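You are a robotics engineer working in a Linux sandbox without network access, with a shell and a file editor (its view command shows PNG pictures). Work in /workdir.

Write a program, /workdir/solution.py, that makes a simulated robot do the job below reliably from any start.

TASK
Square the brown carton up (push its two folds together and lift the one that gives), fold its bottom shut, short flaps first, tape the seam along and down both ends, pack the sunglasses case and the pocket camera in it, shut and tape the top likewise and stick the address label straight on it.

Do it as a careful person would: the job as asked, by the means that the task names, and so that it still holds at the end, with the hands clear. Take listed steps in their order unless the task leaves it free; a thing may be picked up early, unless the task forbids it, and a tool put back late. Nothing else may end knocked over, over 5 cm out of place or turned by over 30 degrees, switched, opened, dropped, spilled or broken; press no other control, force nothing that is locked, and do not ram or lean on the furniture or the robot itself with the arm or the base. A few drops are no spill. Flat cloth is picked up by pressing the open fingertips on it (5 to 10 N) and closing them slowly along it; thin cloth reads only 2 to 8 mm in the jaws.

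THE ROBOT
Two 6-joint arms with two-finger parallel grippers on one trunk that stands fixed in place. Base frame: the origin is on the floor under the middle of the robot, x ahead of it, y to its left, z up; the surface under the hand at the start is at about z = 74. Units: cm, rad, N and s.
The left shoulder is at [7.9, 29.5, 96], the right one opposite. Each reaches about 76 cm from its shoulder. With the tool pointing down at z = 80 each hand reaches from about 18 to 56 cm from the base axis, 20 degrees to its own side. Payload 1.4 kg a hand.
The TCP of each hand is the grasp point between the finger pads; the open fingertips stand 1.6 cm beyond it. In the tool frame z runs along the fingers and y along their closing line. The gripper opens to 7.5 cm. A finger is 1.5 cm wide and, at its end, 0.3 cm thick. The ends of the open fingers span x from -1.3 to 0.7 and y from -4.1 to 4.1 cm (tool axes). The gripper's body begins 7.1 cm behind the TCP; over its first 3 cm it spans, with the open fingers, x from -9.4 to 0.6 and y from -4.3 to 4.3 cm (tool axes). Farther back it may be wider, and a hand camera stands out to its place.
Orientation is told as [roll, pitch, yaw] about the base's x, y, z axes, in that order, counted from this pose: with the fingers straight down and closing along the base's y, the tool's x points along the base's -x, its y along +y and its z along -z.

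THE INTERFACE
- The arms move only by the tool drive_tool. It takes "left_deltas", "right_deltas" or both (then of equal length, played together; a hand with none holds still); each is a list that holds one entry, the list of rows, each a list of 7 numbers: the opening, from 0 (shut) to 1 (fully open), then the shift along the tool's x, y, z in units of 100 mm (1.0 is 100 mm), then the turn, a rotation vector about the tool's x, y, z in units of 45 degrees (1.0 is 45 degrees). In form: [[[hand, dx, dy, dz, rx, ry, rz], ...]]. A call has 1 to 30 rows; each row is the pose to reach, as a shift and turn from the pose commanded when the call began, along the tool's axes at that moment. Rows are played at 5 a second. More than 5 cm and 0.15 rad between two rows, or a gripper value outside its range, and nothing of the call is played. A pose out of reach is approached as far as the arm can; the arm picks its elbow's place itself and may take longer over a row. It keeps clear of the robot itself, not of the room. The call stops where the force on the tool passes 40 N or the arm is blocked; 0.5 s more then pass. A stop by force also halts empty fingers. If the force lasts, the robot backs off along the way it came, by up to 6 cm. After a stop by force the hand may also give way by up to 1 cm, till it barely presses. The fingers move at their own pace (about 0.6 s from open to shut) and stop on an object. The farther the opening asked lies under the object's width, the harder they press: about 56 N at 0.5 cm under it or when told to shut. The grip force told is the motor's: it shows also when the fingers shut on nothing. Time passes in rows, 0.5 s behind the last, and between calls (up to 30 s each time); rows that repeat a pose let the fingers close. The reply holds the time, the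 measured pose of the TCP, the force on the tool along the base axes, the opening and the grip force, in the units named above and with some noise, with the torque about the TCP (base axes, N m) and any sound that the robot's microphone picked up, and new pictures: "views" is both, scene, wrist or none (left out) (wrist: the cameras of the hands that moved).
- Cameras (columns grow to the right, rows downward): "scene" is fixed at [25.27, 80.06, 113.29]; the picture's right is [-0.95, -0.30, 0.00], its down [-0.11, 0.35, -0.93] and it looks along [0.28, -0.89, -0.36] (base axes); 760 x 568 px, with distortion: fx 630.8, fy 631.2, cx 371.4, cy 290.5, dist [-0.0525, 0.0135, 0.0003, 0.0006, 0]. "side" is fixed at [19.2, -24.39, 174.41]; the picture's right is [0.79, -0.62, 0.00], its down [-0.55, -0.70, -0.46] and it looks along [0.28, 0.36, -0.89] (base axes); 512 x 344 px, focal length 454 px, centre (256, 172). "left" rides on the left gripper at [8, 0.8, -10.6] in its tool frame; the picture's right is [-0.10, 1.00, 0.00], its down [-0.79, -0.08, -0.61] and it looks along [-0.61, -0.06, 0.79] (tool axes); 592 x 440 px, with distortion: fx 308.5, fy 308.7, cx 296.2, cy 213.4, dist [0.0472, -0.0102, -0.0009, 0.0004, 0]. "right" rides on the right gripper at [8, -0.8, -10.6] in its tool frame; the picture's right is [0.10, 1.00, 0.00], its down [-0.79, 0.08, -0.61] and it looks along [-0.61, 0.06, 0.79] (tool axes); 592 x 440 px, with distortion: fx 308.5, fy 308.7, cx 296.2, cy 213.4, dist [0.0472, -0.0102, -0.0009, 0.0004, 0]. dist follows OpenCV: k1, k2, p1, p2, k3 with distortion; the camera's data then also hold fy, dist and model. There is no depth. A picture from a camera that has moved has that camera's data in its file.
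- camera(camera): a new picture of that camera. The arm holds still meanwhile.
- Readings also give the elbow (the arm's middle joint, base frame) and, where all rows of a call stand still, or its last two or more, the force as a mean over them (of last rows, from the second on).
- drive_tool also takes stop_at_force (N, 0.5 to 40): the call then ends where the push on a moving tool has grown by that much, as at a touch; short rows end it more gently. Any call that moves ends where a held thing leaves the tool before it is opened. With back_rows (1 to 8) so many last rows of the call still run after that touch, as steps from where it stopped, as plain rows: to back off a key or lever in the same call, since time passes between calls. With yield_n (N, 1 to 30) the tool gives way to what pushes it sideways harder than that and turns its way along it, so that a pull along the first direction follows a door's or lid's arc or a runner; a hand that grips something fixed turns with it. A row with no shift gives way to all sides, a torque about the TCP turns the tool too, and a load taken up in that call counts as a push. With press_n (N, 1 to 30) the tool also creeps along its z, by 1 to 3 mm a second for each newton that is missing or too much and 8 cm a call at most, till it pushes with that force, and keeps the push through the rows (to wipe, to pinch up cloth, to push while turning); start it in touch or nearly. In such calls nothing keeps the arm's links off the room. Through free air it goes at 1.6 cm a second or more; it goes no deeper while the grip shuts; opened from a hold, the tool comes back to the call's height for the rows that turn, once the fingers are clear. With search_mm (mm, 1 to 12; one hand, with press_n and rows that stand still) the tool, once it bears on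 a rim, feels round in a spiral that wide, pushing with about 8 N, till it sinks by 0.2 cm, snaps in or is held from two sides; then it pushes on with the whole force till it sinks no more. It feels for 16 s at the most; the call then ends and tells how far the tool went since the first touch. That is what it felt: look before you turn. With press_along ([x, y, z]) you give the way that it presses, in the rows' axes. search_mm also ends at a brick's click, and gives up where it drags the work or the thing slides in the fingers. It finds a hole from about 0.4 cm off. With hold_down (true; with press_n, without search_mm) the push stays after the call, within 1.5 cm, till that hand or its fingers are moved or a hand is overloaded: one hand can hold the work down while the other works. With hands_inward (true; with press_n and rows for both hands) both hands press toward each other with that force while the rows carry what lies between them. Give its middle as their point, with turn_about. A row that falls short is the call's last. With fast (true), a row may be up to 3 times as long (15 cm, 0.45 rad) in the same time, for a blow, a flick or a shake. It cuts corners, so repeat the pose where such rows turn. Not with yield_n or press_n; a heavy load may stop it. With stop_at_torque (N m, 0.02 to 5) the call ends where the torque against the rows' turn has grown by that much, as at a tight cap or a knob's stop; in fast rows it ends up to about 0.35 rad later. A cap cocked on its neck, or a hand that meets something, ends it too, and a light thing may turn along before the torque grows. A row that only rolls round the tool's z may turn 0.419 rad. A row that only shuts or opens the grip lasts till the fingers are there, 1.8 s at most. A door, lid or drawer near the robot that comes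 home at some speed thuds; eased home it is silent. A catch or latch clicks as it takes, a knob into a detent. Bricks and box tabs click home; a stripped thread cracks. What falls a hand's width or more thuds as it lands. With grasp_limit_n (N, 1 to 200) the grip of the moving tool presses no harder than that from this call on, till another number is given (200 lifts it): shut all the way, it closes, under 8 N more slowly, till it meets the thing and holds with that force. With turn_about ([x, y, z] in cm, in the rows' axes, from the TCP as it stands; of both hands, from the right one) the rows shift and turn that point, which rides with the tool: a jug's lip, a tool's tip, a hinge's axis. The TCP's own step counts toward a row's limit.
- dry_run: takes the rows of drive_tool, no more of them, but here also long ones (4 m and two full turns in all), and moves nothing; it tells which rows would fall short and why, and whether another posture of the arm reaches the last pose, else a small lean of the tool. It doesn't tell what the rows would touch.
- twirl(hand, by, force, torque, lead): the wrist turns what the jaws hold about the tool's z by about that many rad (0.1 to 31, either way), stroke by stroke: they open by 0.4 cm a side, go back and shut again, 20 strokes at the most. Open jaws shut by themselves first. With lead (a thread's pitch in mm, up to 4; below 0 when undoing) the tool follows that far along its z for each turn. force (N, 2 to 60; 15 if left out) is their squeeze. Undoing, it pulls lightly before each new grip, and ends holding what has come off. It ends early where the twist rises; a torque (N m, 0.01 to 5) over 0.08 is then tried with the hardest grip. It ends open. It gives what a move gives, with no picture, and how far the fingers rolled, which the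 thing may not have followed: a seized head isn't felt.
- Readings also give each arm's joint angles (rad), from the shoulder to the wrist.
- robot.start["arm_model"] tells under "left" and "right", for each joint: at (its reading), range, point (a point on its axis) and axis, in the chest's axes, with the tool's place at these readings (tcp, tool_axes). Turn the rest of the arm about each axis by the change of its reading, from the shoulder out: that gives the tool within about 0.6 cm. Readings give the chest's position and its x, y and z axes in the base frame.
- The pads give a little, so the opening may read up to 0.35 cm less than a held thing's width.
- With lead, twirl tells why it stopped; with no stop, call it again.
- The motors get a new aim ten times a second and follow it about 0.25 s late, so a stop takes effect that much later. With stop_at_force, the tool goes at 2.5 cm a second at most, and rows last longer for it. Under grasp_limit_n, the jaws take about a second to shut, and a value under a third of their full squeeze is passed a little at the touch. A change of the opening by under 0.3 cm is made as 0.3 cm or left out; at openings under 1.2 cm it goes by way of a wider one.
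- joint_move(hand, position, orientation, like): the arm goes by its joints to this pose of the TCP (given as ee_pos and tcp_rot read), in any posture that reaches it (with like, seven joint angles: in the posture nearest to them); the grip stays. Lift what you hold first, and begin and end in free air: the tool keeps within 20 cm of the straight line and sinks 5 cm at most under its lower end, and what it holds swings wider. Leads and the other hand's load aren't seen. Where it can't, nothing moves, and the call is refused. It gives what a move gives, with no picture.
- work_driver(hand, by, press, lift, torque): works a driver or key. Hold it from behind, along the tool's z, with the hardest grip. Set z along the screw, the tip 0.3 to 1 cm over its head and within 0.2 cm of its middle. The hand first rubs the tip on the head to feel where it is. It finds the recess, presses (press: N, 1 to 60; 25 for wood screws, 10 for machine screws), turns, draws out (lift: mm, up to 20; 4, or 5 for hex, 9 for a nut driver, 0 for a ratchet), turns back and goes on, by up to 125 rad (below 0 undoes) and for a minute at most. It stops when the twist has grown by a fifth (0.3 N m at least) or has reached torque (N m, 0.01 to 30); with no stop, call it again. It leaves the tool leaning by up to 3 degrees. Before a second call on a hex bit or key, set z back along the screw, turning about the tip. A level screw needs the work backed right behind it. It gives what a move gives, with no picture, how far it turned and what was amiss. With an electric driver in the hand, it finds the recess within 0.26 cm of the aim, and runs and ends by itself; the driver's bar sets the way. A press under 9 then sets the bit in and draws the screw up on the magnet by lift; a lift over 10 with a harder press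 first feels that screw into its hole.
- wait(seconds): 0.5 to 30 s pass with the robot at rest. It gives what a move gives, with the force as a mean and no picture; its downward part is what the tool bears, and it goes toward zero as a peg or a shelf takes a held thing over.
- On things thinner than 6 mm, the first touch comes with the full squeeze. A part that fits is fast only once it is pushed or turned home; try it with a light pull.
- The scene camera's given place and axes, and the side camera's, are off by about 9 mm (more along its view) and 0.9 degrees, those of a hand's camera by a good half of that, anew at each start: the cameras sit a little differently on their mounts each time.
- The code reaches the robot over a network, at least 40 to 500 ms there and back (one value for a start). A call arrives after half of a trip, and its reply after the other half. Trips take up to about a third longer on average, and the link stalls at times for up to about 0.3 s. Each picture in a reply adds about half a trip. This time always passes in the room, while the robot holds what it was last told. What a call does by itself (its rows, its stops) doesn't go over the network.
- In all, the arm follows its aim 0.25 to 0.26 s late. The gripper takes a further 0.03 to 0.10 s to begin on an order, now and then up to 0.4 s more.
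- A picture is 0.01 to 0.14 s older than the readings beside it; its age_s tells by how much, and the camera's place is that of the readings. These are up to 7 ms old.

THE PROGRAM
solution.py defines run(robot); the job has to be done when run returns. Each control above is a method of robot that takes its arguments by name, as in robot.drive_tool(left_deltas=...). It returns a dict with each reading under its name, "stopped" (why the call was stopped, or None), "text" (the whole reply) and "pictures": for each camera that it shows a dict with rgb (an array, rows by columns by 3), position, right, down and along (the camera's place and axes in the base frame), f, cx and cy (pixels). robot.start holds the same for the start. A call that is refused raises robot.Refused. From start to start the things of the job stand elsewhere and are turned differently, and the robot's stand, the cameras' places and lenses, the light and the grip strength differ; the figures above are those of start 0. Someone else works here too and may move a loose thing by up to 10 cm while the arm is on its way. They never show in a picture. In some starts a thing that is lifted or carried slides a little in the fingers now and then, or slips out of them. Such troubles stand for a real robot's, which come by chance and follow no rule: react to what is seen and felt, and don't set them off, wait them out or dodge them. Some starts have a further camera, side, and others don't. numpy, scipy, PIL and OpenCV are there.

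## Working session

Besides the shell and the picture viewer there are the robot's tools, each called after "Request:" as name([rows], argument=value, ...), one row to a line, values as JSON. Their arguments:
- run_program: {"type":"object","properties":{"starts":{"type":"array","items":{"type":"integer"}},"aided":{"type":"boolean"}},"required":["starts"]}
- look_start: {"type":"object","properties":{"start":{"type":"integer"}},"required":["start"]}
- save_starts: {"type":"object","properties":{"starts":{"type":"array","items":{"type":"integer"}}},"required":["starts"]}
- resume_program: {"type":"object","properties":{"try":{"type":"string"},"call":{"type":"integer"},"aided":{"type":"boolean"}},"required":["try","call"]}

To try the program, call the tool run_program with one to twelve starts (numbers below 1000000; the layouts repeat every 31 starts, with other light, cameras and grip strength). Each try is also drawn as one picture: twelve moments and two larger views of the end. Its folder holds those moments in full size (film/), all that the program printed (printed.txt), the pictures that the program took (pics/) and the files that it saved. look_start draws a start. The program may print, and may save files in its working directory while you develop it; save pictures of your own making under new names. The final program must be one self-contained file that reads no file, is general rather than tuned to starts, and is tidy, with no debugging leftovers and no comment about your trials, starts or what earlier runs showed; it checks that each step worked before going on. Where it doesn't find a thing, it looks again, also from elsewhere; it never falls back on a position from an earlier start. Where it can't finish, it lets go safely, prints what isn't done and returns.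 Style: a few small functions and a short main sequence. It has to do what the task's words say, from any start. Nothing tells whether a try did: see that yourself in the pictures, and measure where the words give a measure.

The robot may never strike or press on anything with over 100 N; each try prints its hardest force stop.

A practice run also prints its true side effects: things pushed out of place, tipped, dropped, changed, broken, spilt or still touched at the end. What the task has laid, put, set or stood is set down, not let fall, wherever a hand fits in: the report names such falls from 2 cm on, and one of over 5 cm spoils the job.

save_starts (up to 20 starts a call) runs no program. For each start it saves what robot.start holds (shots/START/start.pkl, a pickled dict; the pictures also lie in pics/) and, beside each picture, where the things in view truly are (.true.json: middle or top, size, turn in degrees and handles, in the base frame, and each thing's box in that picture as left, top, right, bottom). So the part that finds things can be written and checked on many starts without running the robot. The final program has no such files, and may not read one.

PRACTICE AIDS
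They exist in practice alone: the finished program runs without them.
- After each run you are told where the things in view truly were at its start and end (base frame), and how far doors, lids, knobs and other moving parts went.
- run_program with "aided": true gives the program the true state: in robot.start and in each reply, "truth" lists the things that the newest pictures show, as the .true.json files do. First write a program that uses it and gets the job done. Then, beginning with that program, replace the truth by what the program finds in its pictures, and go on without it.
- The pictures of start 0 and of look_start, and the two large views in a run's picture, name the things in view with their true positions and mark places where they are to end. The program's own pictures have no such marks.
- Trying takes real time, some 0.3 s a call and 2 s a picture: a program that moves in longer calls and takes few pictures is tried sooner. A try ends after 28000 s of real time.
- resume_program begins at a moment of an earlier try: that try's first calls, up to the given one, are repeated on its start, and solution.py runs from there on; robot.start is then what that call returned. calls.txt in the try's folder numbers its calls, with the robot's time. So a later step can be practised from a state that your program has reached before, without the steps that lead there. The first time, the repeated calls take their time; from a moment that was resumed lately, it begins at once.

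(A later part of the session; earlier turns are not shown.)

```bash
cd /workdir; cat src/c_steps.py
```

```text
# ---------------------------------------------------------------- making up the carton

def rest_way(hand, swing=-40, lean=22):
    """Where a hand waits: swung in, with its camera on the work, or swung out of the other's way."""
    azimuth = swing * hand.side
    return Way(shoulder(hand.side) + turn(Z, azimuth) @ vec(22, 0, 2 + 0.4 * lean), tool(azimuth, lean), WIDE)


def resting(hand):
    return norm(hand.way.p - rest_way(hand).p) < 1


def above(hand, way, height):
    """A way raised to a height, and leaning out or in as far as the arm's reach needs there."""
    way = way.shifted(max(0, height - way.p[2]) * Z).pushing(ZERO)
    axis = turn(Z, hand.joints(way)[0][0]) @ -Y
    options = [(way._replace(R=turn(axis, angle) @ way.R),) for angle in sorted(range(-40, 70, 5), key=abs)]
    return easiest(options, lambda raised: hand.ease([raised]))[0]


def withdraw(job, *hands, height=103):
    job.rig.move({hand: above(hand, hand.way, height) for hand in hands}, grasp_limit_n=FULL_GRIP)
    job.rig.travel({hand: rest_way(hand) for hand in job.rig.hands if hand in hands or hand.aside})
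    for hand in job.rig.hands:
        hand.aside = False


def reach_over(job, plans):
    """Travel to ways over the work, a resting hand making room."""
    for hand in job.rig.hands:
        hand.aside = hand not in plans and (hand.aside or resting(hand))
    job.rig.travel({**plans, **{hand: rest_way(hand, 15) for hand in job.rig.hands if hand.aside}})


def approach(job, goals, height=103):
    """Bring hands over their goals and down to them."""
    reach_over(job, {hand: above(hand, way, height) for hand, way in goals.items()})
    job.rig.move(goals, hold=1, steer=0.8)


def get_clear(job):
    """Take the hands off whatever they touch or pinch, and back to where they rest."""
    busy = [hand for hand in job.rig.hands if not resting(hand)]
    for hand in busy:
        hand.back_off(ZERO)
        hand.set_jaws(min(hand.opening + 2.5, WIDE))
    for hand in busy:
        if hand.p[2] < 99:
            hand.back_off(2 * Z - 2 * hand.R[:, 2])
    if busy:
        withdraw(job, *busy)


def attempt(job, step, *arguments):
    """Do a step. Where it goes wrong, get clear and begin it anew, with a new look."""
    for tries_left in range(5, -1, -1):
        try:
            return step(job, *arguments)
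        except Trouble as trouble:
            print(f"{step.__name__}: {trouble}")
            job.note("TROUBLE")
            for _ in range(2):
                with contextlib.suppress(Trouble):
                    get_clear(job)
            if not tries_left:
                raise


def fold_way(hand, flat, x, lean, out, inset=0.0, higher=0.0):
    """The jaws so far open that, with the outer fingertip on the table, the inner one is level with a fold's crease."""
    fold, height = (LONG / 2, 0.42) if hand.side > 0 else (-LONG / 2 - SHORT, 0.6 + higher)
    spread = height / (sind(lean) * cosd(out))
    p = flat.at(x, fold + hand.side * (spread / 2 * cosd(lean) - inset), height / 2 + 0.15)
    return Way(p, flat.R @ turn(Y, -out) @ turn(X, -hand.side * lean) @ DOWN, spread - 0.6)


def fold_path(angle):
    """How far the right fingertip has gone with its fold when the carton is open by an angle."""
    return 13.3 * vec(0, 1 - cosd(angle), max(0, sind(angle) - 0.035))


def fold_ways(job, flat, higher=0.0):
    """Places on the two folds for the hands, and how easily they get there, clear of what stands beside the carton."""
    def ease(hand, way):
        high = way.shifted(flat.R @ fold_path(60)) if hand.side < 0 else way
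        overshoot = 3.5 if hand.side > 0 else 0    # to push hard, the arm is sent well beyond where it is
        return min(hand.ease([way.shifted(0.9 * hand.side * flat.R[:, 1]), high], job.blocks()), clearance(hand.balls(way), [DECK]) - overshoot)
    postures = {job.rig.left: ((19, 10), (14, 10), (19, 0)), job.rig.right: ((19, 10), (19, 0))}
    ways = {hand: easiest([(fold_way(hand, flat, 0, lean, out, higher=higher),) for lean, out in options], functools.partial(ease, hand))[0]
            for hand, options in postures.items()}
    return ways, min(itertools.starmap(ease, ways.items()))


def make_room(job):
    """Slide the flat carton, if need be, to where both hands get at its folds."""
    flat = job.carton

    def ease(place):
        return min(fold_ways(job, place)[1], job.room_around(place.moved(y=-SHORT / 2), (HIGH / 2 + FLAP, (LONG + SHORT) / 2)) / 0.6,
                   (place.p[0] - job.edge - 6 - 17 * abs(sind(place.yaw))) / 2, (25 - abs(place.yaw)) / 10)

    def pressing(hand, x, out):
        return [fold_way(hand, place, x, 19, out, 5).shifted(0.7 * Z) for place in (flat, goal)]
    angles = vec(flat.yaw, flat.yaw / 2, 0, -8, 8) - flat.yaw
    shifts = sorted(itertools.product(range(-14, 5, 2), range(-7, 8), angles), key=lambda shift: norm(vec(*shift) / (1, 1, 4)))
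    goal, = easiest([(Frame(flat.p + (dx, dy, 0), flat.R).turned(angle),) for dx, dy, angle in shifts], ease)
    job.note("room", ease(flat), ease(goal), goal.p - flat.p, goal.yaw - flat.yaw)
    if ease(goal) < ease(flat) + 0.4:
        return
    paths = {hand: easiest([(pressing(hand, x, out),) for x in (0, -3) for out in (10, 0, 20, 30)], hand.ease)[0] for hand in job.rig.hands}
    approach(job, {hand: start.shifted(2.5 * Z) for hand, (start, _) in paths.items()}, 92)
    for k in (0, 1, 1):
        job.rig.move({hand: path[k].pushing(-5 * Z) for hand, path in paths.items()}, step=0.7, hold=2, steer=0.8 * k)
    job.rig.move({hand: end.shifted(2.5 * Z) for hand, (_, end) in paths.items()}, step=1.5)
    withdraw(job, *job.rig.hands)
    job.carton = goal
    job.find_lying([2])


def meet_folds(job, higher):
    """Come down beside the folds and slide in against them. Tells the ways there, unless a finger has landed on something."""
    rig, tube = job.rig, job.carton
    across, ways = tube.R[:, 1], fold_ways(job, tube, higher)[0]
    approach(job, {hand: way.shifted(1.1 * hand.side * across + 2.5 * Z) for hand, way in ways.items()}, 92)
    for gap, inward in ((1.1, 0), (0, 4)):
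        rig.move({hand: way.shifted(gap * hand.side * across).pushing(-4 * Z - inward * hand.side * across) for hand, way in ways.items()}, step=0.5, hold=2)
        job.note("meet")
    apart = norm(rig.left.p - rig.right.p) - norm(ways[rig.left].p - ways[rig.right].p)
    if abs(apart) < 1.5 and all(hand.p[2] < way.p[2] + 0.55 for hand, way in ways.items()):
        for hand, way in ways.items():
            hand.touches_at(way.p[2])
        return [way._replace(p=hand.p) for hand, way in ways.items()]


def open_fold(job, low, fold, force):
    """Push the folds together and lift the right one. If it does not give, lower it again. Tells whether the finger slid off."""
    rig, left, right = job.rig, job.rig.left, job.rig.right

    def push(angle, newtons):
        """Tells how much nearer the fingertips are than on the flat carton."""
        top = fold.shifted(job.carton.R @ fold_path(angle))
        line = newtons * unit(top.p - low.p)
        rig.move({left: low.pushing(line * (1, 1, 0) - 4 * Z), right: top.pushing(-line)}, step=0.7, hold=1)
        job.note("push", angle, newtons, norm(low.p - fold.p) - norm(left.p - right.p))
        return norm(low.p - fold.p) - norm(left.p - right.p)
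    for angle, newtons, least, most in [(0, 9, -1, 2.5), (10, 14, -1, 3), (10, force, -1, 4), (20, force, -1, 4), (28, 19, -1, 4), (40, 11, 1.5, 4), (52, 7, 2, 7)]:
        nearer = push(angle, newtons)
        if nearer < least and not MOCK:
            push(10, 3)
        if not least < nearer < most and not MOCK:
            break
    right.back_off(-(0.5 + 0.5 * (right.p[2] - TABLE)) * job.carton.R[:, 1])
    job.note("let go")
    return nearer >= most


def foot_way(job, tube, lean):
    """The left fingertips at the foot of the left wall, leaning away from it, and how easily they get there."""
    def ease(way):
        return job.rig.left.ease([way, way.shifted(lean / 25 * tube.R[:, 1])], job.blocks())
    way, = easiest([(Way(tube.at(0, LONG / 2 + 0.4, 0.4), tube.R @ turn(Y, -out) @ turn(X, -lean) @ DOWN, 0),) for out in (10, 0, 20)], ease)
    return way, ease(way)


def corner_way(tube, angle, spread=4.5):
    """The right jaws astride the opened carton's upper right edge."""
    lean = np.interp(angle, (20, 60), (19, 31))
    corner = vec(0, -LONG / 2 - BOARD - SHORT * cosd(angle), 2 * BOARD + SHORT * sind(angle))
    lower_tip = corner + spread * sind(lean) * vec(0, np.tan(np.radians(min(lean, 90 - angle))), -1)
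    return Way(tube.at(*lower_tip + spread / 2 * turn(X, lean) @ Y), tube.R @ turn(Y, -12) @ turn(X, lean) @ DOWN, spread)


def crease_walls(job):
    """Slide the opened carton away from the tape gun and bend its walls past square, so that they spring back to it."""
    rig, left, right, tube = job.rig, job.rig.left, job.rig.right, job.carton
    across, sliding_at = tube.R[:, 1], max(55, job.opened + 8)

    def ease(slide):
        return min(foot_way(job, tube.moved(y=-slide), 48)[1], right.ease([corner_way(tube.moved(y=-slide), angle) for angle in (90, 110, 135)]))

    def squeeze(angle, slide, lean):
        foot, corner = foot_way(job, tube.moved(y=-slide), lean)[0], corner_way(tube.moved(y=-slide), angle)
        diagonal = tube.R @ vec(0, LONG + SHORT * cosd(angle), -SHORT * sind(angle))
        push = diagonal * min(5 + 3 * (angle - job.opened), 50) / (LONG * SHORT * sind(angle))
        return {left: foot.shifted(-0.15 * (angle < 40) * Z).pushing(-push * (1, 1, 0)), right: corner.pushing(push)}
    slide, = easiest([(slide,) for slide in range(13)], ease)
    lean = 19 if slide else 48
    start = {hand: way.pushing(ZERO).shifted(1.5 * hand.side * across) for hand, way in squeeze(job.opened, 0, lean).items()}
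    approach(job, {hand: way.shifted(3 * Z) for hand, way in start.items()}, 96)
    rig.move({left: start[left], right: start[right].shifted(0.5 * Z)}, step=1)
    steps = [(angle, 0, lean) for angle in np.arange(job.opened, sliding_at, 10)]
    steps += [(sliding_at, slide * k / 3, 6) for k in range(4) if slide]    # upright, the fingertips do not dig into the table
    for step in steps + [(angle, slide, 48) for angle in np.linspace(sliding_at, 104, 6)]:
        rig.settle(squeeze(*step), within=0.8, tries=2, firmly=True, step=1)
        job.note("crease", *step)
        expect(left.p[2] < TABLE + 1.4 and norm(right.miss(firmly=True)) < 4 or MOCK, "the fingers slid off the carton's edges")
    job.carton, left.bias, right.bias = tube.moved(y=-slide), ZERO, ZERO
    right.move(right.way.pushing(2 * across - 12 * Z), hold=1)
    job.note("steep")
    left.move(above(left, foot_way(job, job.carton, 25)[0].shifted(10 * across), TABLE + 15))
    job.note("left gone")
    right.move(*(corner_way(job.carton, angle).pushing(-10 * Z) for angle in (120, 135)), step=0.7)
    rig.call("wait", seconds=20)
    job.note("pressed")
    right.move(*(corner_way(job.carton, angle).pushing(-force * Z) for angle, force in ((115, 3), (95, 0))), step=1)
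    job.note("released")


def square_up(job):
    angles, higher = (2, 14, 28, 42, 58, 74, 90), 0.0
    job.find_lying(angles)
    for force in (23, 25, 27, 29, 30, 30):
        if job.opened > 8:
            crease_walls(job)
        else:
            make_room(job)
            if ways := meet_folds(job, higher):
                higher += -0.1 if open_fold(job, *ways, force) else 0.06
        job.rig.move({hand: hand.way.pushing(ZERO).shifted(4 * Z + hand.side * job.carton.R[:, 1]) for hand in job.rig.hands}, step=1)
        withdraw(job, *job.rig.hands)
        job.opened = 90
        job.find_lying(angles)
        if job.opened > 80:
            return
    raise Trouble("the carton did not open")


def flap_grip(spot, lean, along=0.0, tilt=90.0):
    """The far long flap of an upright carton (tilt 90), or the upper one of a lying carton (0), in the jaws."""
    R = spot.R @ turn(Y, tilt - 90)
    return Way(spot.p + R @ vec(SHORT / 2 + BOARD / 2, along, HIGH / 2 + FLAP - 3), R @ tool(90, lean))


def stand_up(job, spot, foot):
    """Take the lying carton by its upper flap and stand it on a spot. foot: its lower end's length."""
    hand, tube = job.rig.right, job.find_lying([job.opened], foot)
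    middle = tube.moved(0, -SHORT * cosd(job.opened), SHORT * (sind(job.opened) - 0.5) + BOARD)

    def path(lean, along, first):
        ways = [flap_grip(middle, lean, along, 0)._replace(R=flap_grip(middle, lean, along, first).R)]
        for tilt in np.linspace(first, 90, 5):
            share = (tilt - first) / (90 - first)
            x, y, _ = middle.p + share * (spot.p - middle.p)
            z = TABLE + (HIGH / 2 + foot) * sind(tilt) + (SHORT / 2 + BOARD) * cosd(tilt) + 2 * min(1, 4 * share)
            ways.append(flap_grip(level(x, y, z, tube.yaw + share * (spot.yaw - tube.yaw)), lean, along, tilt))
        ways[1] = ways[1]._replace(p=ways[0].p + 3.5 * Z)
        return [ways[0].shifted(-5 * ways[0].R[:, 2])] + ways
    options = [(lean, along, first) for first in (15, 25, 35) for lean in (40, 30, 50, 60) for along in (0, -3, 3)]
    before, start, lifted, *ways = path(*easiest(options, lambda *option: hand.ease(path(*option))))
    approach(job, {hand: before.jaws(5.5)})
    hand.move(start, step=2, hold=1)
    job.note("at flap")
    hand.move(start.jaws(1.8), lifted.jaws(0), step=1, hold=3, grasp_limit_n=25)
    job.note("pinched")
    expect(hand.holds(BOARD, 0.25), "the flap is not in the jaws")
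    hand.move(*ways, step=2.5, hold=1, steer=0.8)
    job.note("upright")
    hand.move(ways[-1].shifted(-2.3 * Z), step=1, hold=1)
    hand.set_jaws(3)
    hand.move(hand.way.shifted(-5 * hand.way.R[:, 2]))
    withdraw(job, hand)
    job.carton = spot.moved(z=foot + HIGH)
    job.find_upright()


def bend_flap(job, k, angle):
    """Pinch the left, right, far or near flap and bend it in by an angle, which breaks its crease."""
    box, end = job.find_upright(), (1, -1, -1, 1)[k]
    frame, half = (box, LONG / 2) if k < 2 else (box.turned(90), SHORT / 2)

    def way(bent, reach, lean, out):
        return Way(frame.at(0, end * half) + frame.R @ turn(X, end * bent) @ vec(-1.5, 0, reach), frame.R @ turn(X, end * lean) @ tool(0, out))

    def path(out):
        bends = [(bent, 4.5, bent) for bent in (*np.linspace(27, angle, 4), angle - 27)]
        return [way(*place, out) for place in ((0, 10, 22), (0, 4.5, 15), (12, 4.5, 15), *bends, (angle - 29, 11, angle - 29))]
    options = [(hand, out) for out in (28, 20, 36, 10) for hand in job.rig.hands[::-end if k < 2 else -1]]
    hand, out = easiest(options, lambda hand, out: hand.ease(path(out), job.blocks()))
    over, down, pinch, *bend, back, free = path(out)
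    approach(job, {hand: over.jaws(4.5)})
    hand.move(down, step=2, hold=1)
    hand.move(pinch.jaws(0), hold=3, grasp_limit_n=20)
    job.note("pinched", hand.name, out, hand.ease(path(out), job.blocks()))
    expect(hand.holds(0.5, 0.4), "the flap is not in the jaws")
    hand.move(*bend, hold=1)
    job.note("bent")
    hand.move(back)
    hand.set_jaws(3)
    hand.move(free)
    withdraw(job, hand)
    job.flaps[k] = angle - 34


def on_flap(hinge, inward, angle, reach, force, gap=0.6):
    """The point on the outer face of a flap that is folded by an angle, and a push against it there."""
    along, outward = cosd(angle) * Z + sind(angle) * inward, sind(angle) * Z - cosd(angle) * inward
    return hinge + reach * along + gap * outward, -force * outward


def fold_short_flaps(job):
    """Bend them in between the long flaps, which keeps the carton square, and press them down till they stay."""
    job.find_upright()
    for k in (0, 1):
        if job.flaps[k] < 15:
            bend_flap(job, k, 62)
    rig, box = job.rig, job.find_upright()

    def ways(angle, reach, force, gap=0.6, lean=None):
        plans = {}
        for hand in rig.hands:
            p, push = on_flap(box.at(0, hand.side * LONG / 2), -hand.side * box.R[:, 1], angle, reach, force, gap)
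            plans[hand] = Way(p, box.R @ tool(-90 * hand.side, lean or 48 - angle / 10), 4.5, push)
        return plans
    approach(job, ways(10, 5.5, 0, 3.5))
    for angle in range(20, 131, 10):
        rig.move(ways(angle, np.interp(angle, (40, 100), (5.5, 4.8)), np.interp(angle, (25, 60, 130), (0, 2.5, 3.5))), step=1, steer=0.5, firmly=True)
        job.note("flaps")
    rig.move(ways(140, 4.8, 6), step=1)
    rig.call("wait", seconds=30)
    job.note("pressed")
    for plans in (ways(100, 4.8, 0, lean=34), ways(45, 4.8, 0, 2, 34), ways(10, 9, 0, 2, 34)):
        rig.move(plans, step=1.5)
    withdraw(job, *rig.hands)
    job.flaps[:2] = 86
    job.find_upright()
    expect(job.flaps[:2].min() > 70, "the short flaps did not stay down")


def drag_to(job, spot, near_enough=1.5):
    """Slide the open carton to a spot by one of its long flaps."""
    hand, box = job.rig.right, job.find_upright()
    goal = spot.moved(z=box.p[2] - TABLE)
    if box.near(goal, near_enough, 7):
        return

    def path(back, lean):
        start, end = (flap_grip(frame.moved(-back, 0, -HIGH / 2), lean, -2) for frame in (box, goal))
        return [start.shifted(5 * Z), start, end.shifted(0.2 * Z), end.shifted(5 * Z)]
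    options = itertools.product((0, SHORT + BOARD), (35, 45, 55, 25, 15))
    over, start, end, free = path(*easiest(options, lambda *option: hand.ease(path(*option))))
    approach(job, {hand: over.jaws(5)})
    hand.move(start, step=2, hold=1)
    hand.set_jaws(0, grasp_limit_n=20)
    expect(hand.holds(0.5, 0.4), "the flap is not in the jaws")
    hand.move(end, step=2, hold=1)
    hand.set_jaws(3.5)
    hand.move(free)
    withdraw(job, hand)
    job.carton = goal
    expect(job.find_upright().near(goal, 3, 10), "the carton did not get to its place")


def seam_gapes(view, box):
    """Whether the carton's dark inside shows between the long flaps."""
    light = sample(view.light, view.project(np.array([box.at(x, y) for x in np.arange(-3.5, 3.6, 0.25) for y in np.arange(-2, 6.1, 0.5)])))
    return np.mean(light < np.percentile(light, 70) - 1) > 0.07


def look_along_seam(job):
    """From the seam's line, the right hand sees best where it runs and how the long flaps stand. Tells the view."""
    hand, box = job.rig.right, job.carton
    reach_over(job, {hand: above(hand, Way(box.at(0, -12, 16), box.R @ tool(90, 30), WIDE), 0)})
    view, = take_views(job.rig, [hand])
    angles, slack = ((5, 52), CARTON_SLACK) if seam_gapes(view, box) else ((90,), (4, 1, 1, 1, 1))
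    shapes = [(0, 88, 88, *pair) for pair in itertools.product(angles, repeat=2)]
    box, shape, share = locate(carton_parts, box, [view], 4, (-8, -4, 0, 4, 8), shapes, slack)
    job.seen("seam", box, shape, share, [view], carton_parts)
    expect(share > 0.45, "the carton is not where it stood")
    job.carton, job.flaps[2:] = box, shape[3:]
    return view


def fold_long_flaps(job):
    """Bend each by itself, so that they give alike, and press them down together."""
    drag_to(job, job.tape_spot)
    for k in (2, 3):
        if job.flaps[k] < 36:
            bend_flap(job, k, 43)
    rig, box = job.rig, job.find_upright()
    axes = {rig.left: box.R @ tool(0, 50), rig.right: box.R @ tool(125, 50, -20)}

    def ways(angle, reach, force, gap=0.6):
        plans = {}
        for hand in rig.hands:
            hinge = box.at(-hand.side * SHORT / 2, hand.side * np.interp(angle, (68, 92), (0, 1.5)), BOARD / 2)
            p, push = on_flap(hinge, hand.side * box.R[:, 0], angle, reach, force, gap)
            plans[hand] = Way(p, axes[hand], 0, push)
        return plans
    approach(job, ways(0, 5.5, 0, 3.5))
    for angle in range(0, 85, 7):
        rig.settle(ways(angle, 5.5, 0.28 * min(angle, 11 + 0.28 * angle)), within=0.3, tries=4, firmly=True, step=1)
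        job.note("flaps", angle, rig.left.bias, rig.right.bias)
    rig.move(ways(92, 5.5, 11), step=1)
    rig.call("wait", seconds=30)
    job.note("pressed")
    for plans in (ways(70, 5.5, 2), ways(50, 6, 0, 1), ways(40, 8, 0, 3)):
        rig.move(plans, step=1.5)
    withdraw(job, *rig.hands)
    job.flaps[2:] = 53
    job.find_upright()
    look_along_seam(job)
    withdraw(job, rig.right)
    expect(job.flaps[2:].min() > 36, "the long flaps sprang open again")


def on_short_wall(hand, middle, R, force=0.0, gap=0.0):
    inward = -hand.side * middle.R[:, 1]
    return Way(middle.p - (LONG / 2 + BOARD + gap) * inward, R, 0, force * inward)


def carry_between(job, places, axes, force):
    """Clamp the carton's short walls between two fingertips and take the point midway through the places."""
    rig, gap = job.rig, 0.0

    def held(k, **options):
        return {hand: on_short_wall(hand, places[k], axes[hand][k], **options) for hand in rig.hands}
    approach(job, held(0, gap=2.8))
    for _ in range(2):
        rig.move(held(0, force=force, gap=gap), step=1, hold=2)
        gap += (norm(rig.left.p - rig.right.p) - norm(rig.left.way.p - rig.right.way.p)) / 2
        job.note("held", gap)
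    expect(abs(gap - 0.4) < 1.2, "the carton is not between the fingertips")
    for k in range(1, len(places)):
        rig.move(held(k, force=force, gap=gap), step=1.2, hold=1, steer=0.4)
        job.note("carried")
    rig.move(held(-1, gap=2.8), step=1)
    withdraw(job, *rig.hands)


def slide_carton(job, spot):
    """Slide the shut carton to a spot, between both hands."""
    start, blocks = job.find_upright().moved(z=-HIGH / 2), job.blocks()
    places = [level(x, y, start.p[2], yaw) for x, y, yaw in np.linspace((*start.p[:2], start.yaw), (*spot.p[:2], spot.yaw), 5)]

    def ease(hand, R):
        balls = np.vstack([hand.balls(on_short_wall(hand, place, R, gap=2.8)) for place in places])
        behind_tips = clearance(balls[balls[:, 3] > 0.9], blocks)
        at_carton = min(hand.ease([on_short_wall(hand, place, R, gap=gap) for gap in (1.5, 2.8)], [(place, CARTON)]) for place in places[::4])
        return min(at_carton, behind_tips / 3.5, clearance(balls, blocks) / 1.5)
    postures = [*itertools.product((60, 75, 90, 105), (35, 45, 55)), *itertools.product((60, 45, 30), (25, 35, 45))]
    axes = {hand: [easiest([(hand, tool(-azimuth * hand.side, lean, roll)) for azimuth, lean in postures for roll in range(-90, 91, 30)], ease)[1]] * len(places)
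            for hand in job.rig.hands}
    carry_between(job, places, axes, 3)
    job.carton = places[-1].moved(z=HIGH / 2)
    expect(job.find_upright().near(places[-1], 5, 12), "the carton did not get to its place")


def lay_on_side(job):
    """Lift the carton by its near side, so that it swings over, and lay it down with its open end toward the robot."""
    start, hands = job.find_upright().moved(-4.5, 0, -HIGH / 2 - 1), job.rig.hands
    shares, heights = (0, 0.2, 0.45, 0.75, 1, 1, 1), TABLE + vec(start.p[2] - TABLE, 13.5, 16, 18, 18.5, 14.5, 11.6)

    def plan(dx, dy):
        end = job.spot.at(dx, dy)
        places = [level(*(start.p + share * (end - start.p))[:2], z, (1 - share) * start.yaw) for share, z in zip(shares, heights)]

        def rolled(hand, lean):
            return [turn(Y, 60 * share - lean) @ turn(X, -45 * hand.side) @ DOWN for share in shares]

        def ease(hand, axes):
            return hand.ease([on_short_wall(hand, place, R, gap=2.8) for place, R in zip(places, axes)], job.blocks())
        axes = {hand: easiest([(rolled(hand, lean),) for lean in (50, 60, 40, 68)], lambda axes: ease(hand, axes))[0] for hand in hands}
        return places, axes, min(ease(hand, axes[hand]) for hand in hands)
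    places, axes, _ = easiest((plan(dx, dy) for dy in (3, 0, 7, 11) for dx in (7, 4, 1)), lambda places, axes, ease: ease)
    carry_between(job, places, axes, 7)
    job.carton, job.flaps = level(*(places[-1].p + X)[:2], TABLE, 0), np.zeros(4)
    job.find_lying([90], 0.5)
```

```bash
cd /workdir; cat src/g_main.py; cat src/b3_job.py; cat tmp/f.py; cat dev/final
```

```text
# ---------------------------------------------------------------- the job

def open_carton(job):
    attempt(job, survey)
    attempt(job, square_up)


def fold_flaps(job):
    attempt(job, fold_short_flaps)
    attempt(job, fold_long_flaps)


def shut_bottom(job):
    attempt(job, stand_up, job.spot, FLAP)
    fold_flaps(job)


def tape_bottom(job):
    attempt(job, turn_gun)
    attempt(job, tape_seam)


def fill_carton(job):
    attempt(job, slide_carton, job.spot.moved(4, 2))
    attempt(job, lay_on_side)
    attempt(job, stand_up, job.spot, 0.5)
    attempt(job, drag_to, packing_spot(job))
    attempt(job, pack_case)
    attempt(job, pack_camera)


def shut_top(job):
    attempt(job, drag_to, job.spot, 3)
    fold_flaps(job)


def tape_top(job):
    attempt(job, tape_seam)
    attempt(job, return_gun)


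def stick_label(job):
    attempt(job, make_way_for_label)
    attempt(job, place_label)
    attempt(job, press_label)


def run(robot):
    job = Job(robot)
    stages = [open_carton, shut_bottom, tape_bottom, fill_carton, shut_top, tape_top, stick_label]
    for k, stage in enumerate(stages):
        try:
            stage(job)
        except Trouble:
            print("Not done:", ", ".join(left.__name__.replace("_", " ") for left in stages[k:]))
            return
    print("The carton is packed, taped and labelled.")


# ---------------------------------------------------------------- finding the things

def viewing_way(point, azimuth, slant, distance, roll=0.0):
    """A pose that has a point in the free half of the hand's picture."""
    sight = tool(azimuth, slant, roll)
    R = sight @ turn(Y, 17)
    return Way(point - distance * sight[:, 2] + R @ vec(-8, 0, 12.2), R, WIDE)


def safe_to_look(job, hand, way):
    """Whether a hand can go to a way, well over the things on the table and away from the robot itself."""
    q, margin = hand.joints(way)
    if margin < 9 or q[2] > 116:
        return False
    balls = hand.balls(way)
    return ((balls[:, 2] - balls[:, 3]).min() > 92 and balls[:, 0].max() < 56 and clearance(balls, SHOULDERS) > 2
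            and clearance(balls, job.carton_space()) > 2 and gap_between(balls, hand.other.balls(rest_way(hand.other, 15))) > 6)


def varied_viewpoints(job, hand, point, count):
    """Poses to see a point from that differ as much as they can in every joint, in the order of the wrist's roll."""
    options = itertools.product(range(-180, 180, 20), (20, 35, 50, 62), (36, 46), (-90, -45, 0, 45, 90))
    ways = [way for way in (viewing_way(point, *option) for option in options) if safe_to_look(job, hand, way)]
    angles = np.array([hand.joints(way)[0] for way in ways])
    scaled, chosen = angles / angles.std(0), [0]
    while len(chosen) < count:
        chosen.append(np.linalg.norm(scaled[:, None] - scaled[chosen], axis=2).min(1).argmax())
    return [ways[k] for k in sorted(chosen, key=lambda k: angles[k, 5])]


def open_to_view(job, point, hand, way):
    """1 if the line of sight from a way to a point passes well clear of the label feeder."""
    if job.feeder is None or norm(point - job.feeder.p) < 5:
        return 1
    sight = unit(way.p + way.R @ (hand.mount.p - FINGERTIP) - point)
    return clearance(beads(point + 4 * sight, point + 20 * sight, 0, 9), job.feeder_blocks()) / 5


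def next_viewpoint(job, hands, point, views):
    """The handiest hand and pose to see a point from, well away from where the views were taken."""
    def viewpoints():
        options = itertools.product(range(-120, 121, 15), (-4, 8, 20, 32, 44, 56), (30, 36, 44, 52), (0, -45, 45))
        for (aside, *more), hand in itertools.product(sorted(options, key=lambda option: abs(option - vec(0, 30, 44, 0)) @ (1, 2, 2, 0.7)), hands):
            way = viewing_way(point, heading(point - shoulder(hand.side)) + aside, *more)
            if all(norm(way.p - view.reading.at(*FINGERTIP)) > 9 for view in views[-3:]) and safe_to_look(job, hand, way):
                yield hand, way
    return easiest(viewpoints(), functools.partial(open_to_view, job, point)) or (hands[0], rest_way(hands[0], -10))


def view_from(job, hand, way):
    job.rig.travel({hand: way, hand.other: rest_way(hand.other, 15)}, must_arrive=False)
    return take_views(job.rig, [hand])


def take_views(rig, hands):
    rig.call("wait", seconds=0.6)
    return [hand.look() for hand in hands]


def calibrate(rig, views, flat):
    """Work out the arms' errors from views of the flat carton. Tells where it lies and how well each view agrees."""
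    def sighting(view):
        """The carton's edges in one view, wherever the arm's errors have put them."""
        rough = search(tube_parts, flat, [view], 7, range(-12, 13, 3))[0]

        def scene(numbers):
            return tube_parts(rough.child(nudge(numbers)))
        return view.edges(scene(fit(scene, np.zeros(6), (2, 2, 1, 3, 3, 3), [view])[0]), 3)

    def scene(numbers):
        for view in views:
            view.camera = view.hand.camera(view.reading, numbers[3:].reshape(2, -1)[int(view.hand.side < 0)])
        return corners_of(tube_parts(level(*numbers[:2], TABLE, numbers[2])))

    def misses(numbers):
        corners = scene(numbers)
        return np.concatenate([found.misses(view, corners) for found, view in zip(edges, views)])
    spread = np.r_[10, 10, 20, ERROR_SPREAD, ERROR_SPREAD] / 4    # edge points share their errors, so they count for less
    numbers = guess = np.r_[flat.p[:2], flat.yaw, np.zeros(len(spread) - 3)]
    edges = [sighting(view) for view in views]
    for scale in (20, 6, 2, 0.7, 0.7):
        numbers = solve(misses, numbers, guess, spread, scale, rounds=1)
        corners, flat = scene(numbers), level(*numbers[:2], TABLE, numbers[2])
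        if scale <= 2:
            edges = [view.edges(tube_parts(flat), 3 + scale) for view in views]
    for hand, errors in zip(rig.hands, numbers[3:].reshape(2, -1)):
        hand.errors = errors
    return flat, vec(*(found.agreeing(view, corners) for found, view in zip(edges, views)))


def table_edge(views):
    """How far ahead of the robot the pale table begins."""
    xs = np.arange(14, 42, 0.5)
    rows = [np.linspace((x, -15, TABLE), (x, 40, TABLE), 100) for x in xs]
    pale, in_sight = np.transpose([sum(view.share("white", row) for view in views) for row in rows])
    shares = pale / (in_sight + 20)
    return xs[(shares[3:] - shares[:-3]).argmax()] + 0.75


class Job:
    """The robot, and what it knows of the things on the table."""

    def __init__(self, robot):
        self.rig = Rig(robot)
        self.carton = self.gun = self.gun_home = self.gun_board = self.tray = self.feeder = self.leaflet = self.edge = self.spot = self.tape_spot = self.label = None
        self.loose = {}    # what still lies on the tray
        self.opened = 2.0    # the angle between the carton's walls
        self.flaps = np.zeros(4)    # how far the left, right, far and near flap are folded in
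        self.carton_seen_at = None    # after how many moves

    def is_shut(self):
        return self.flaps[2:].min() > 80

    def carton_space(self):
        """A block that holds the carton and its flaps."""
        if self.carton is None:
            return []
        top = self.carton.p[2] + (FLAP * cosd(self.flaps.min()) if self.carton.p[2] > TABLE else SHORT * sind(self.opened) + 1)
        return [(level(*self.carton.p[:2], TABLE, self.carton.yaw), vec(13, 13, top - TABLE))]

    def blocks(self, *but):
        """What the hands have to keep clear of."""
        blocks = [*self.boards(), *self.feeder_blocks(), (self.leaflet, vec(5, 26, 15))]
        blocks += [(frame, SIZES[name] / 2) for name, frame in self.loose.items() if name not in but]
        blocks += [(Frame(self.gun.at(*ROLL), turn(Z, angle)), vec(4.9, 2.7, 2.9)) for angle in (0, 60, 120)]
        return blocks + [(self.gun.moved(-9.3, -1.7), vec(6, 1.1, 1.7)), (self.gun.moved(11, -3.5), vec(4.3, 2.8, 2.9))]

    def feeder_blocks(self):
        return [(self.feeder.moved(2.9, 0, -3.8), vec(5.4, 5.9, 3.75)), (self.feeder.moved(-2.85, 0, -0.15), vec(0.35, 4.8, 0.1))]

    def boards(self):
        return [(self.tray, TRAY), (self.gun_board, GUN_BOARD)]

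    def room_around(self, spot, half):
        """How far a rectangle on the table is from the tray and the tape gun's board."""
        grid = itertools.product(np.linspace(-half[0], half[0], 7), np.linspace(-half[1], half[1], 9), TRAY[2:])
        return clearance(np.pad(spot.p + np.array(list(grid)) @ spot.R.T, ((0, 0), (0, 1))), self.boards())

    def is_free(self, spot, from_edge, from_tray):
        """Whether the carton can stand on a spot."""
        return spot.p[0] >= self.edge + from_edge and self.room_around(spot, CARTON) > from_tray

    def free_spot(self, x, yaw):
        """The place nearest to the robot's middle where the carton can stand."""
        return easiest([(level(x, y, TABLE, yaw),) for y in np.arange(0, 20, 0.5)], lambda spot: self.is_free(spot, 0, 2.5))[0]

    def find(self, what, model, guess, hands, enough=0.62, **options):
        """Look for a thing from one place after another, till it is plain or two looks agree. Two hands look first from where they rest."""
        views, aim = [], guess
        for _ in range(7):
            views += view_from(self, *next_viewpoint(self, hands, aim.p, views)) if views or len(hands) == 1 else take_views(self.rig, hands)
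            frame, shape, share = locate(model, guess, views[-3:], **options)
            self.seen(what, frame, shape, share, views[-3:], model)
            if share > enough or share > 0.45 and aim is not guess and frame.near(aim, 0.7, 4):
                self.rig.travel({hand: rest_way(hand) for hand in self.rig.hands})
                return frame, shape, views[-3:]
            aim = frame if share > 0.35 else guess
        raise Trouble(f"the {what} was not found")

    def find_lying(self, angles, foot=FLAP):
        """Where the carton lies, and how far it is open: about one of the angles."""
        if self.carton_seen_at != self.rig.moves:
            self.carton, (self.opened,), _ = self.find("lying carton", functools.partial(tube_parts, foot=foot), level(*self.carton.p[:2], TABLE, self.carton.yaw),
                                                       self.rig.hands, shapes=[(angle,) for angle in angles], slack=(3,))
            self.carton_seen_at = self.rig.moves
        return self.carton

    def find_upright(self):
        """Where the carton stands. A flap that plainly stands otherwise than expected is noted."""
        if self.carton_seen_at != self.rig.moves:
            self.carton, shape, views = self.find("carton", carton_parts, self.carton, self.rig.hands, shapes=[(0, *self.flaps)], slack=CARTON_SLACK)
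            self.carton_seen_at = self.rig.moves
            for k, others in enumerate([] if self.is_shut() else [(0, 28, 86)] * 2 + [(0, 52)] * 2):
                angles = (shape[k + 1], *others)
                scores = [sum(view.agreement(carton_parts(self.carton, *shape[:k + 1], angle, *shape[k + 2:]), ZERO[None])[0] for view in views) for angle in angles]
                if max(scores) > scores[0] + 7:
                    self.flaps[k] = angles[np.argmax(scores)]
                    self.note("FLAP", k, vec(*scores))
        return self.carton

    def find_gun(self):
        self.gun = self.find("tape gun", gun_parts, self.gun, [self.rig.left], 0.75)[0]
        return self.gun

    def resting_at(self, name, place):
        """An item at a place, on the tray or beside it."""
        floor = TRAY_TOP if (abs(self.tray.local(place.p)) < TRAY)[:2].all() else TABLE
        return level(*place.p[:2], floor + SIZES[name][2] / 2, place.yaw)

    def find_loose(self, name):
        found, _, views = self.find(name, MODELS[name], self.loose[name], [self.rig.right], span=13, turns=range(-48, 49, 6))
        self.loose[name] = locate(MODELS[name], self.resting_at(name, found), views, 1, (0,))[0]
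        return self.loose[name]

    def find_label_on_feeder(self):
        self.feeder, _, views = self.find("label", feeder_parts, self.feeder, [self.rig.right], span=13, turns=range(-48, 49, 6))
        white, in_sight = sum(view.share("white", np.linspace(self.feeder.at(-2, y), self.feeder.at(5, y), 20)) for view in views for y in (-3, 0, 3))
        expect(white > in_sight / 4, "the label is not on its feeder")
        return self.feeder

    def last_look(self, hand, what, frame):
        """Where the hand that is about to take a thing sees it, unless it has been moved."""
        views = [hand.look()]
        (near, _, share), (anywhere, _, best) = locate(MODELS[what], frame, views, 1, (0,)), locate(MODELS[what], frame, views)
        self.seen(what, near, (), share, views, MODELS[what])
        expect(best < max(0.5, share + 0.05) or anywhere.near(frame, 2, 10), f"the {what} has been moved")
        return near if share > 0.5 else frame

    def find_hanging_label(self, hand, guess):
        def label(numbers):
            return guess.moved(BENDS_AT).child(nudge(numbers[:6])).moved(-BENDS_AT)

        def scene(numbers):
            return hanging_parts(label(numbers), numbers[6])
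        views = take_views(self.rig, [hand])
        starts = [vec(x, y, 0, 0, 0, angle, SAG) for x, y, angle in itertools.product((0, 1.5), (0, -1.5, 1.5), (0, -12, 12))]
        numbers, (share,) = max((fit(scene, start, (0.6, 0.6, 0.4, 3, 5, 8, 6), views, (20, 14, 8, 5, 3)) for start in starts), key=lambda found: found[1][0])
        self.seen("hanging", label(numbers), numbers, share, views, lambda frame, *numbers: scene(vec(*numbers)))
        expect(share > 0.22, "the label is not in the jaws")
        return label(numbers)


def get_to_know_arms(job):
    """Find the flat carton and use it to work out the arms' errors. Tells the views that were taken of it."""
    rig = job.rig
    rig.travel({hand: above(hand, hand.way, 103) for hand in rig.hands})
    for swing in (-40, -25, -55):
        rig.travel({hand: rest_way(hand, swing) for hand in rig.hands})
        flat = search(tube_parts, level(45, 20, TABLE, 0), take_views(rig, rig.hands), 18, range(-40, 41, 5))[0]
        views = [view for hand in rig.hands for way in varied_viewpoints(job, hand, flat.at(0, -SHORT / 2), 9) for view in view_from(job, hand, way)]
        job.carton, shares = calibrate(rig, views, flat)
        job.note("calibrated", (shares * 100).round(), *(hand.errors for hand in rig.hands))
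        if np.median(shares) > 0.6:
            return views
    raise Trouble("the flat carton was not found")


def survey(job):
    job.edge = table_edge(get_to_know_arms(job))
    job.gun = job.find("tape gun", gun_parts, level(45, 41, GUN_HEIGHT, 0), [job.rig.left], 0.75, span=16)[0]
    job.gun_board = job.gun.moved(0.7, 0, TABLE + TRAY[2] - GUN_HEIGHT)
    job.tray = job.find("tray", tray_parts, level(48, -23, TABLE + TRAY[2], 0), [job.rig.right], 0.5, span=20, turns=range(0, 360, 10))[0]
    job.loose = on_tray(job.tray)
    job.feeder = job.loose["label"]
    job.leaflet = level(max(60, job.carton.p[0] + 15) + 5, job.carton.p[1] - SHORT / 2, TABLE, 0)
    job.spot, job.tape_spot = job.free_spot(max(36, job.edge + 8.5), 0), job.free_spot(max(38.5, job.edge + 10.5), TAPING_YAW)
import sys; sys.path.insert(0,'/workdir/dev')
from st import *
import os
from multiprocessing import Pool
np.set_printoptions(precision=1,suppress=True)
runs={}
for d in sorted(glob.glob('runs/0[789]*')):
    if os.path.exists(d+'/state.pkl') and os.path.exists(d+'/out.txt') and call_of(d[5:],'== return_gun'): runs[int(d.split('start')[1])%31]=d[5:]
slide=S.slide_carton
def one(a):
    L,start=a; run=runs[L]; out=[]
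    def carry(job,places,axes,force):
        s=f"{places[0].p[:2]}{places[0].yaw:.0f}>{places[-1].p[:2]}{places[-1].yaw:.0f}"
        for h in job.rig.hands:
            ws=[S.on_short_wall(h,p,R,gap=g) for p,R in zip(places,axes[h]) for g in (0,2.8)]
            ws+=[h.between(w,S.above(h,w,103),t,0) for w in (ws[1],ws[-1]) for t in (.15,.3,.5)]
            s+=f" {h.name[0]}: th{min(S.clearance(h.balls(w),job.blocks()) for w in ws):.1f} m{min(h.joints(w)[1] for w in ws):.0f} c{min(S.clearance(h.balls(S.on_short_wall(h,p,axes[h][0],gap=1.5)),[(p,S.CARTON)]) for p in places):.1f} {axes[h][0][:,2]}{axes[h][0][0,0]:.1f}"
        out.append(s)
    S.carry_between=carry
    if start is None:
        j=job_at(run,call_of(run,'== tape_seam')[0]); j.carton_seen_at=j.rig.moves
        slide(j,j.spot.moved(4,2))
    j=job_at(run,call_of(run,'== return_gun')[0]); j.carton_seen_at=j.rig.moves
    if start: j.carton=S.level(*start[:2],j.carton.p[2],start[2])
    if L==0: j.feeder=j.loose['label']=S.level(52.5,-15.5,82.7,186)
    if L in (0,9,5,22,23,24,25): S.make_way_for_label(j)
    return f"L{L:2} "+'\n    '.join(out)
def safe(a):
    try: return one(a)
    except Exception as e: return f'L{a[0]} {e!r}'
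if __name__=='__main__': print('\n'.join(Pool(8).map(safe,[(L,None) for L in sorted(runs)]+[(0,(39,8,-42)),(0,(38,10,-46)),(0,(40,12,-40)),(9,(39,-1,-42))],1)))
#!/usr/bin/env python3
# builds the tidy solution.py from src/
import glob,re,ast,collections,sys
s=''.join(open(f).read() for f in sorted(glob.glob('/workdir/src/*.py')))
s=re.sub(r'^ *(job|self|hand\.rig\.job)\.(note|snap|seen)\(.*\n','',s,flags=re.M)
for a in (' and not MOCK',' or MOCK and along == 11',' or MOCK'): s=s.replace(a,'')
s=re.sub(r'\n+# -----','\n\n\n# -----',s)
assert not re.search(r'MOCK|\.note\b|\.seen\(|\.lab\(|\.where\(|\.snap\b',s)
t=ast.parse(s)
uses=collections.Counter([n.id for n in ast.walk(t) if isinstance(n,ast.Name) and isinstance(n.ctx,ast.Load)]+[n.attr for n in ast.walk(t) if isinstance(n,ast.Attribute) and isinstance(n.ctx,ast.Load)])
for n in ast.walk(t):
    if isinstance(n,(ast.FunctionDef,ast.ClassDef)) and not uses[n.name] and n.name not in('run','__init__'): print('unused',n.name)
    if isinstance(n,ast.Attribute) and isinstance(n.ctx,ast.Store) and not uses[n.attr]: print('unused attr',n.attr)
    if isinstance(n,(ast.FunctionDef,ast.Module)):
        st={m.id for m in ast.walk(n) if isinstance(m,ast.Name) and isinstance(m.ctx,ast.Store)}|({a.arg for a in n.args.args} if hasattr(n,'args') else set())
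        ld={m.id for m in ast.walk(n) if isinstance(m,ast.Name) and isinstance(m.ctx,ast.Load)}
        if st-ld-{'_','self'}: print('unused in',getattr(n,'name','module'),st-ld-{'_','self'})
import builtins
defined={m.id for m in ast.walk(t) if isinstance(m,ast.Name) and isinstance(m.ctx,ast.Store)}|{m.name for m in ast.walk(t) if isinstance(m,(ast.FunctionDef,ast.ClassDef,ast.ExceptHandler))}|{m.arg for m in ast.walk(t) if isinstance(m,ast.arg)}|{m.asname or m.name for m in ast.walk(t) if isinstance(m,ast.alias)}|set(dir(builtins))
print('undefined',{m.id for m in ast.walk(t) if isinstance(m,ast.Name)}-defined)
open(sys.argv[1] if len(sys.argv)>1 else '/workdir/solution.py','w').write(s); print(s.count('\n'),'lines; longest',max(map(len,s.split('\n'))))
```

```bash
cd /workdir; cat dev/st.py; time OMP_NUM_THREADS=1 python3 tmp/f.py 2>&1 | grep -A1 -E '^L ?(0|5|9|22|23|24|25) '
```

```text
import sys,glob,pickle,numpy as np,cv2,subprocess,types
src=''.join(open(f).read() for f in sorted(glob.glob('/workdir/src/*.py')))+open('/workdir/dev/harness.py').read()
S=types.ModuleType('S'); sys.modules['S']=S; exec(compile(src,'S','exec'),S.__dict__); S.print=print
def stream(p):
    f=open(p,'rb')
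    while True:
        try: yield pickle.load(f)
        except EOFError: return
def rd(run): return sorted(glob.glob(f'/workdir/runs/{run}*'))[-1]
def job_at(run,n):
    st=S.dec(next(s for k,s in stream(rd(run)+'/state.pkl') if k==n))
    pic=dict(position=[0,0,0],right=S.X,down=S.Y,along=S.Z)
    fake=type('F',(),dict(start=dict(pictures=dict(left=pic,right=pic),**{m+k:v for m in('left','right') for k,v in(('_ee_pos',[30,0,100]),('_tcp_rot',[0,0,0]),('_gripper_width',7.5))})))
    j=S.Job(fake); vars(j).update(st['job']); j.T=st['T']; j.note=lambda *a:0
    for h,d in zip(j.rig.hands,st['hands']): vars(h).update(d)
    return j
def call_of(run,pat):
    import re
    return [int(m[1]) for l in open(rd(run)+'/out.txt') if (m:=re.match(r'\[(\d+)\] '+pat,l))]
L 0 [41.1  2.5]-51>[41.2  7. ]0 l: th6.2 m29 c1.2 [ 0.3 -0.5 -0.8]-1.0 r: th4.6 m26 c1.2 [ 0.4  0.6 -0.7]-0.9
    [38.2  3.6]-43>[47.2  7.6]-3 l: th7.6 m43 c1.2 [ 0.3 -0.5 -0.8]-1.0 r: th1.3 m21 c0.4 [ 0.4  0.6 -0.7]-0.4
--
L 5 [39.7  3.4]-44>[40.  4.]0 l: th7.2 m34 c1.2 [ 0.3 -0.5 -0.8]-1.0 r: th5.9 m35 c1.2 [ 0.3  0.5 -0.8]-0.9
    [38.   1.8]-39>[41.   9.8]-39 l: th5.1 m40 c1.1 [ 0.3 -0.5 -0.8]-0.8 r: th3.8 m16 c1.3 [ 0.3  0.5 -0.8]0.9
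--
L 9 [40.2  0.5]-48>[40.  2.]0 l: th7.2 m32 c1.2 [ 0.3 -0.5 -0.8]-1.0 r: th6.0 m33 c1.0 [ 0.3  0.5 -0.8]-0.9
    [39.2 -0.7]-40>[39.2 -0.7]0 l: th8.0 m42 c1.2 [ 0.3 -0.5 -0.8]-1.0 r: th1.0 m31 c1.1 [ 0.4  0.2 -0.9]-0.8
--
L22 [39.8  0.4]-47>[40.  2.]0 l: th5.9 m30 c1.2 [ 0.3 -0.5 -0.8]-1.0 r: th7.5 m33 c1.1 [ 0.3  0.5 -0.8]-0.9
    [37.8 -0.9]-40>[37.8  3.1]-40 l: th6.9 m46 c1.1 [ 0.3 -0.5 -0.8]-0.8 r: th6.7 m12 c1.2 [ 0.2  0.4 -0.9]0.9
L23 [41.9  2.3]-47>[42.2  4. ]0 l: th9.7 m28 c1.2 [ 0.3 -0.5 -0.8]-1.0 r: th5.2 m38 c1.0 [ 0.3  0.5 -0.8]-0.9
    [40.   1.7]-40>[40.  13.7]-40 l: th10.6 m40 c1.1 [ 0.3 -0.5 -0.8]-0.8 r: th3.8 m24 c1.2 [ 0.3  0.5 -0.8]0.5
L24 [41.2  1.4]-45>[40.  2.]0 l: th5.1 m31 c1.2 [ 0.3 -0.5 -0.8]-1.0 r: th7.3 m36 c1.1 [ 0.3  0.5 -0.8]-0.9
    [38.6 -0.7]-39>[38.6  3.3]-39 l: th6.2 m44 c1.1 [ 0.3 -0.5 -0.8]-0.8 r: th3.6 m18 c1.1 [ 0.3  0.5 -0.8]0.5
L25 [40.4  0.3]-45>[40.  2.]0 l: th5.6 m29 c1.2 [ 0.3 -0.5 -0.8]-1.0 r: th7.5 m34 c1.1 [ 0.3  0.5 -0.8]-0.9
    [39. -0.]-38>[39.  4.]-38 l: th5.1 m45 c1.1 [ 0.3 -0.5 -0.8]-0.8 r: th3.6 m20 c1.1 [ 0.3  0.5 -0.8]0.5
--
L 0 [39.  8.]-42>[48.  8.]-2 l: th7.1 m41 c1.2 [ 0.3 -0.5 -0.8]-1.0 r: th1.1 m37 c1.1 [ 0.4  0.2 -0.9]-0.8
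L 0 [38. 10.]-46>[47. 10.]-6 l: th7.2 m40 c1.2 [ 0.3 -0.5 -0.8]-1.0 r: th1.5 m38 c0.9 [ 0.2  0.4 -0.9]-0.9
L 0 [40. 12.]-40>[49. 12.]-0 l: th6.5 m40 c1.2 [ 0.3 -0.5 -0.8]-1.0 r: th3.7 m35 c1.1 [ 0.4  0.2 -0.9]-0.8
L 9 [39. -1.]-42>[39. -1.]-2 l: th7.8 m41 c1.2 [ 0.3 -0.5 -0.8]-1.0 r: th0.8 m29 c1.1 [ 0.4  0.2 -0.9]-0.8
real	0m14.335s
user	0m26.916s
sys	0m0.210s
```

```bash
cd /workdir; ls runs | tail -30; ls runs/096_start248; ls runs/096_start248/film; cat runs/096_start248/printed.txt
```

```text
094_start208
094_start209
094_start210
094_start211
094_start212
094_start217
095_start192
095_start193
095_start194
095_start195
095_start196
095_start197
095_start198
095_start199
095_start200
095_start201
095_start202
095_start204
096_start205
096_start206
096_start207
096_start213
096_start214
096_start215
096_start216
096_start226
096_start233
096_start235
096_start248
096_start257
calls.txt
film
film.png
pics
printed.txt
solution.py
00_0s.png
01_46s.png
02_90s.png
03_148s.png
04_256s.png
05_424s.png
06_596s.png
07_816s.png
08_1005s.png
09_1239s.png
10_1455s.png
11_1771s.png
The carton is packed, taped and labelled.
```

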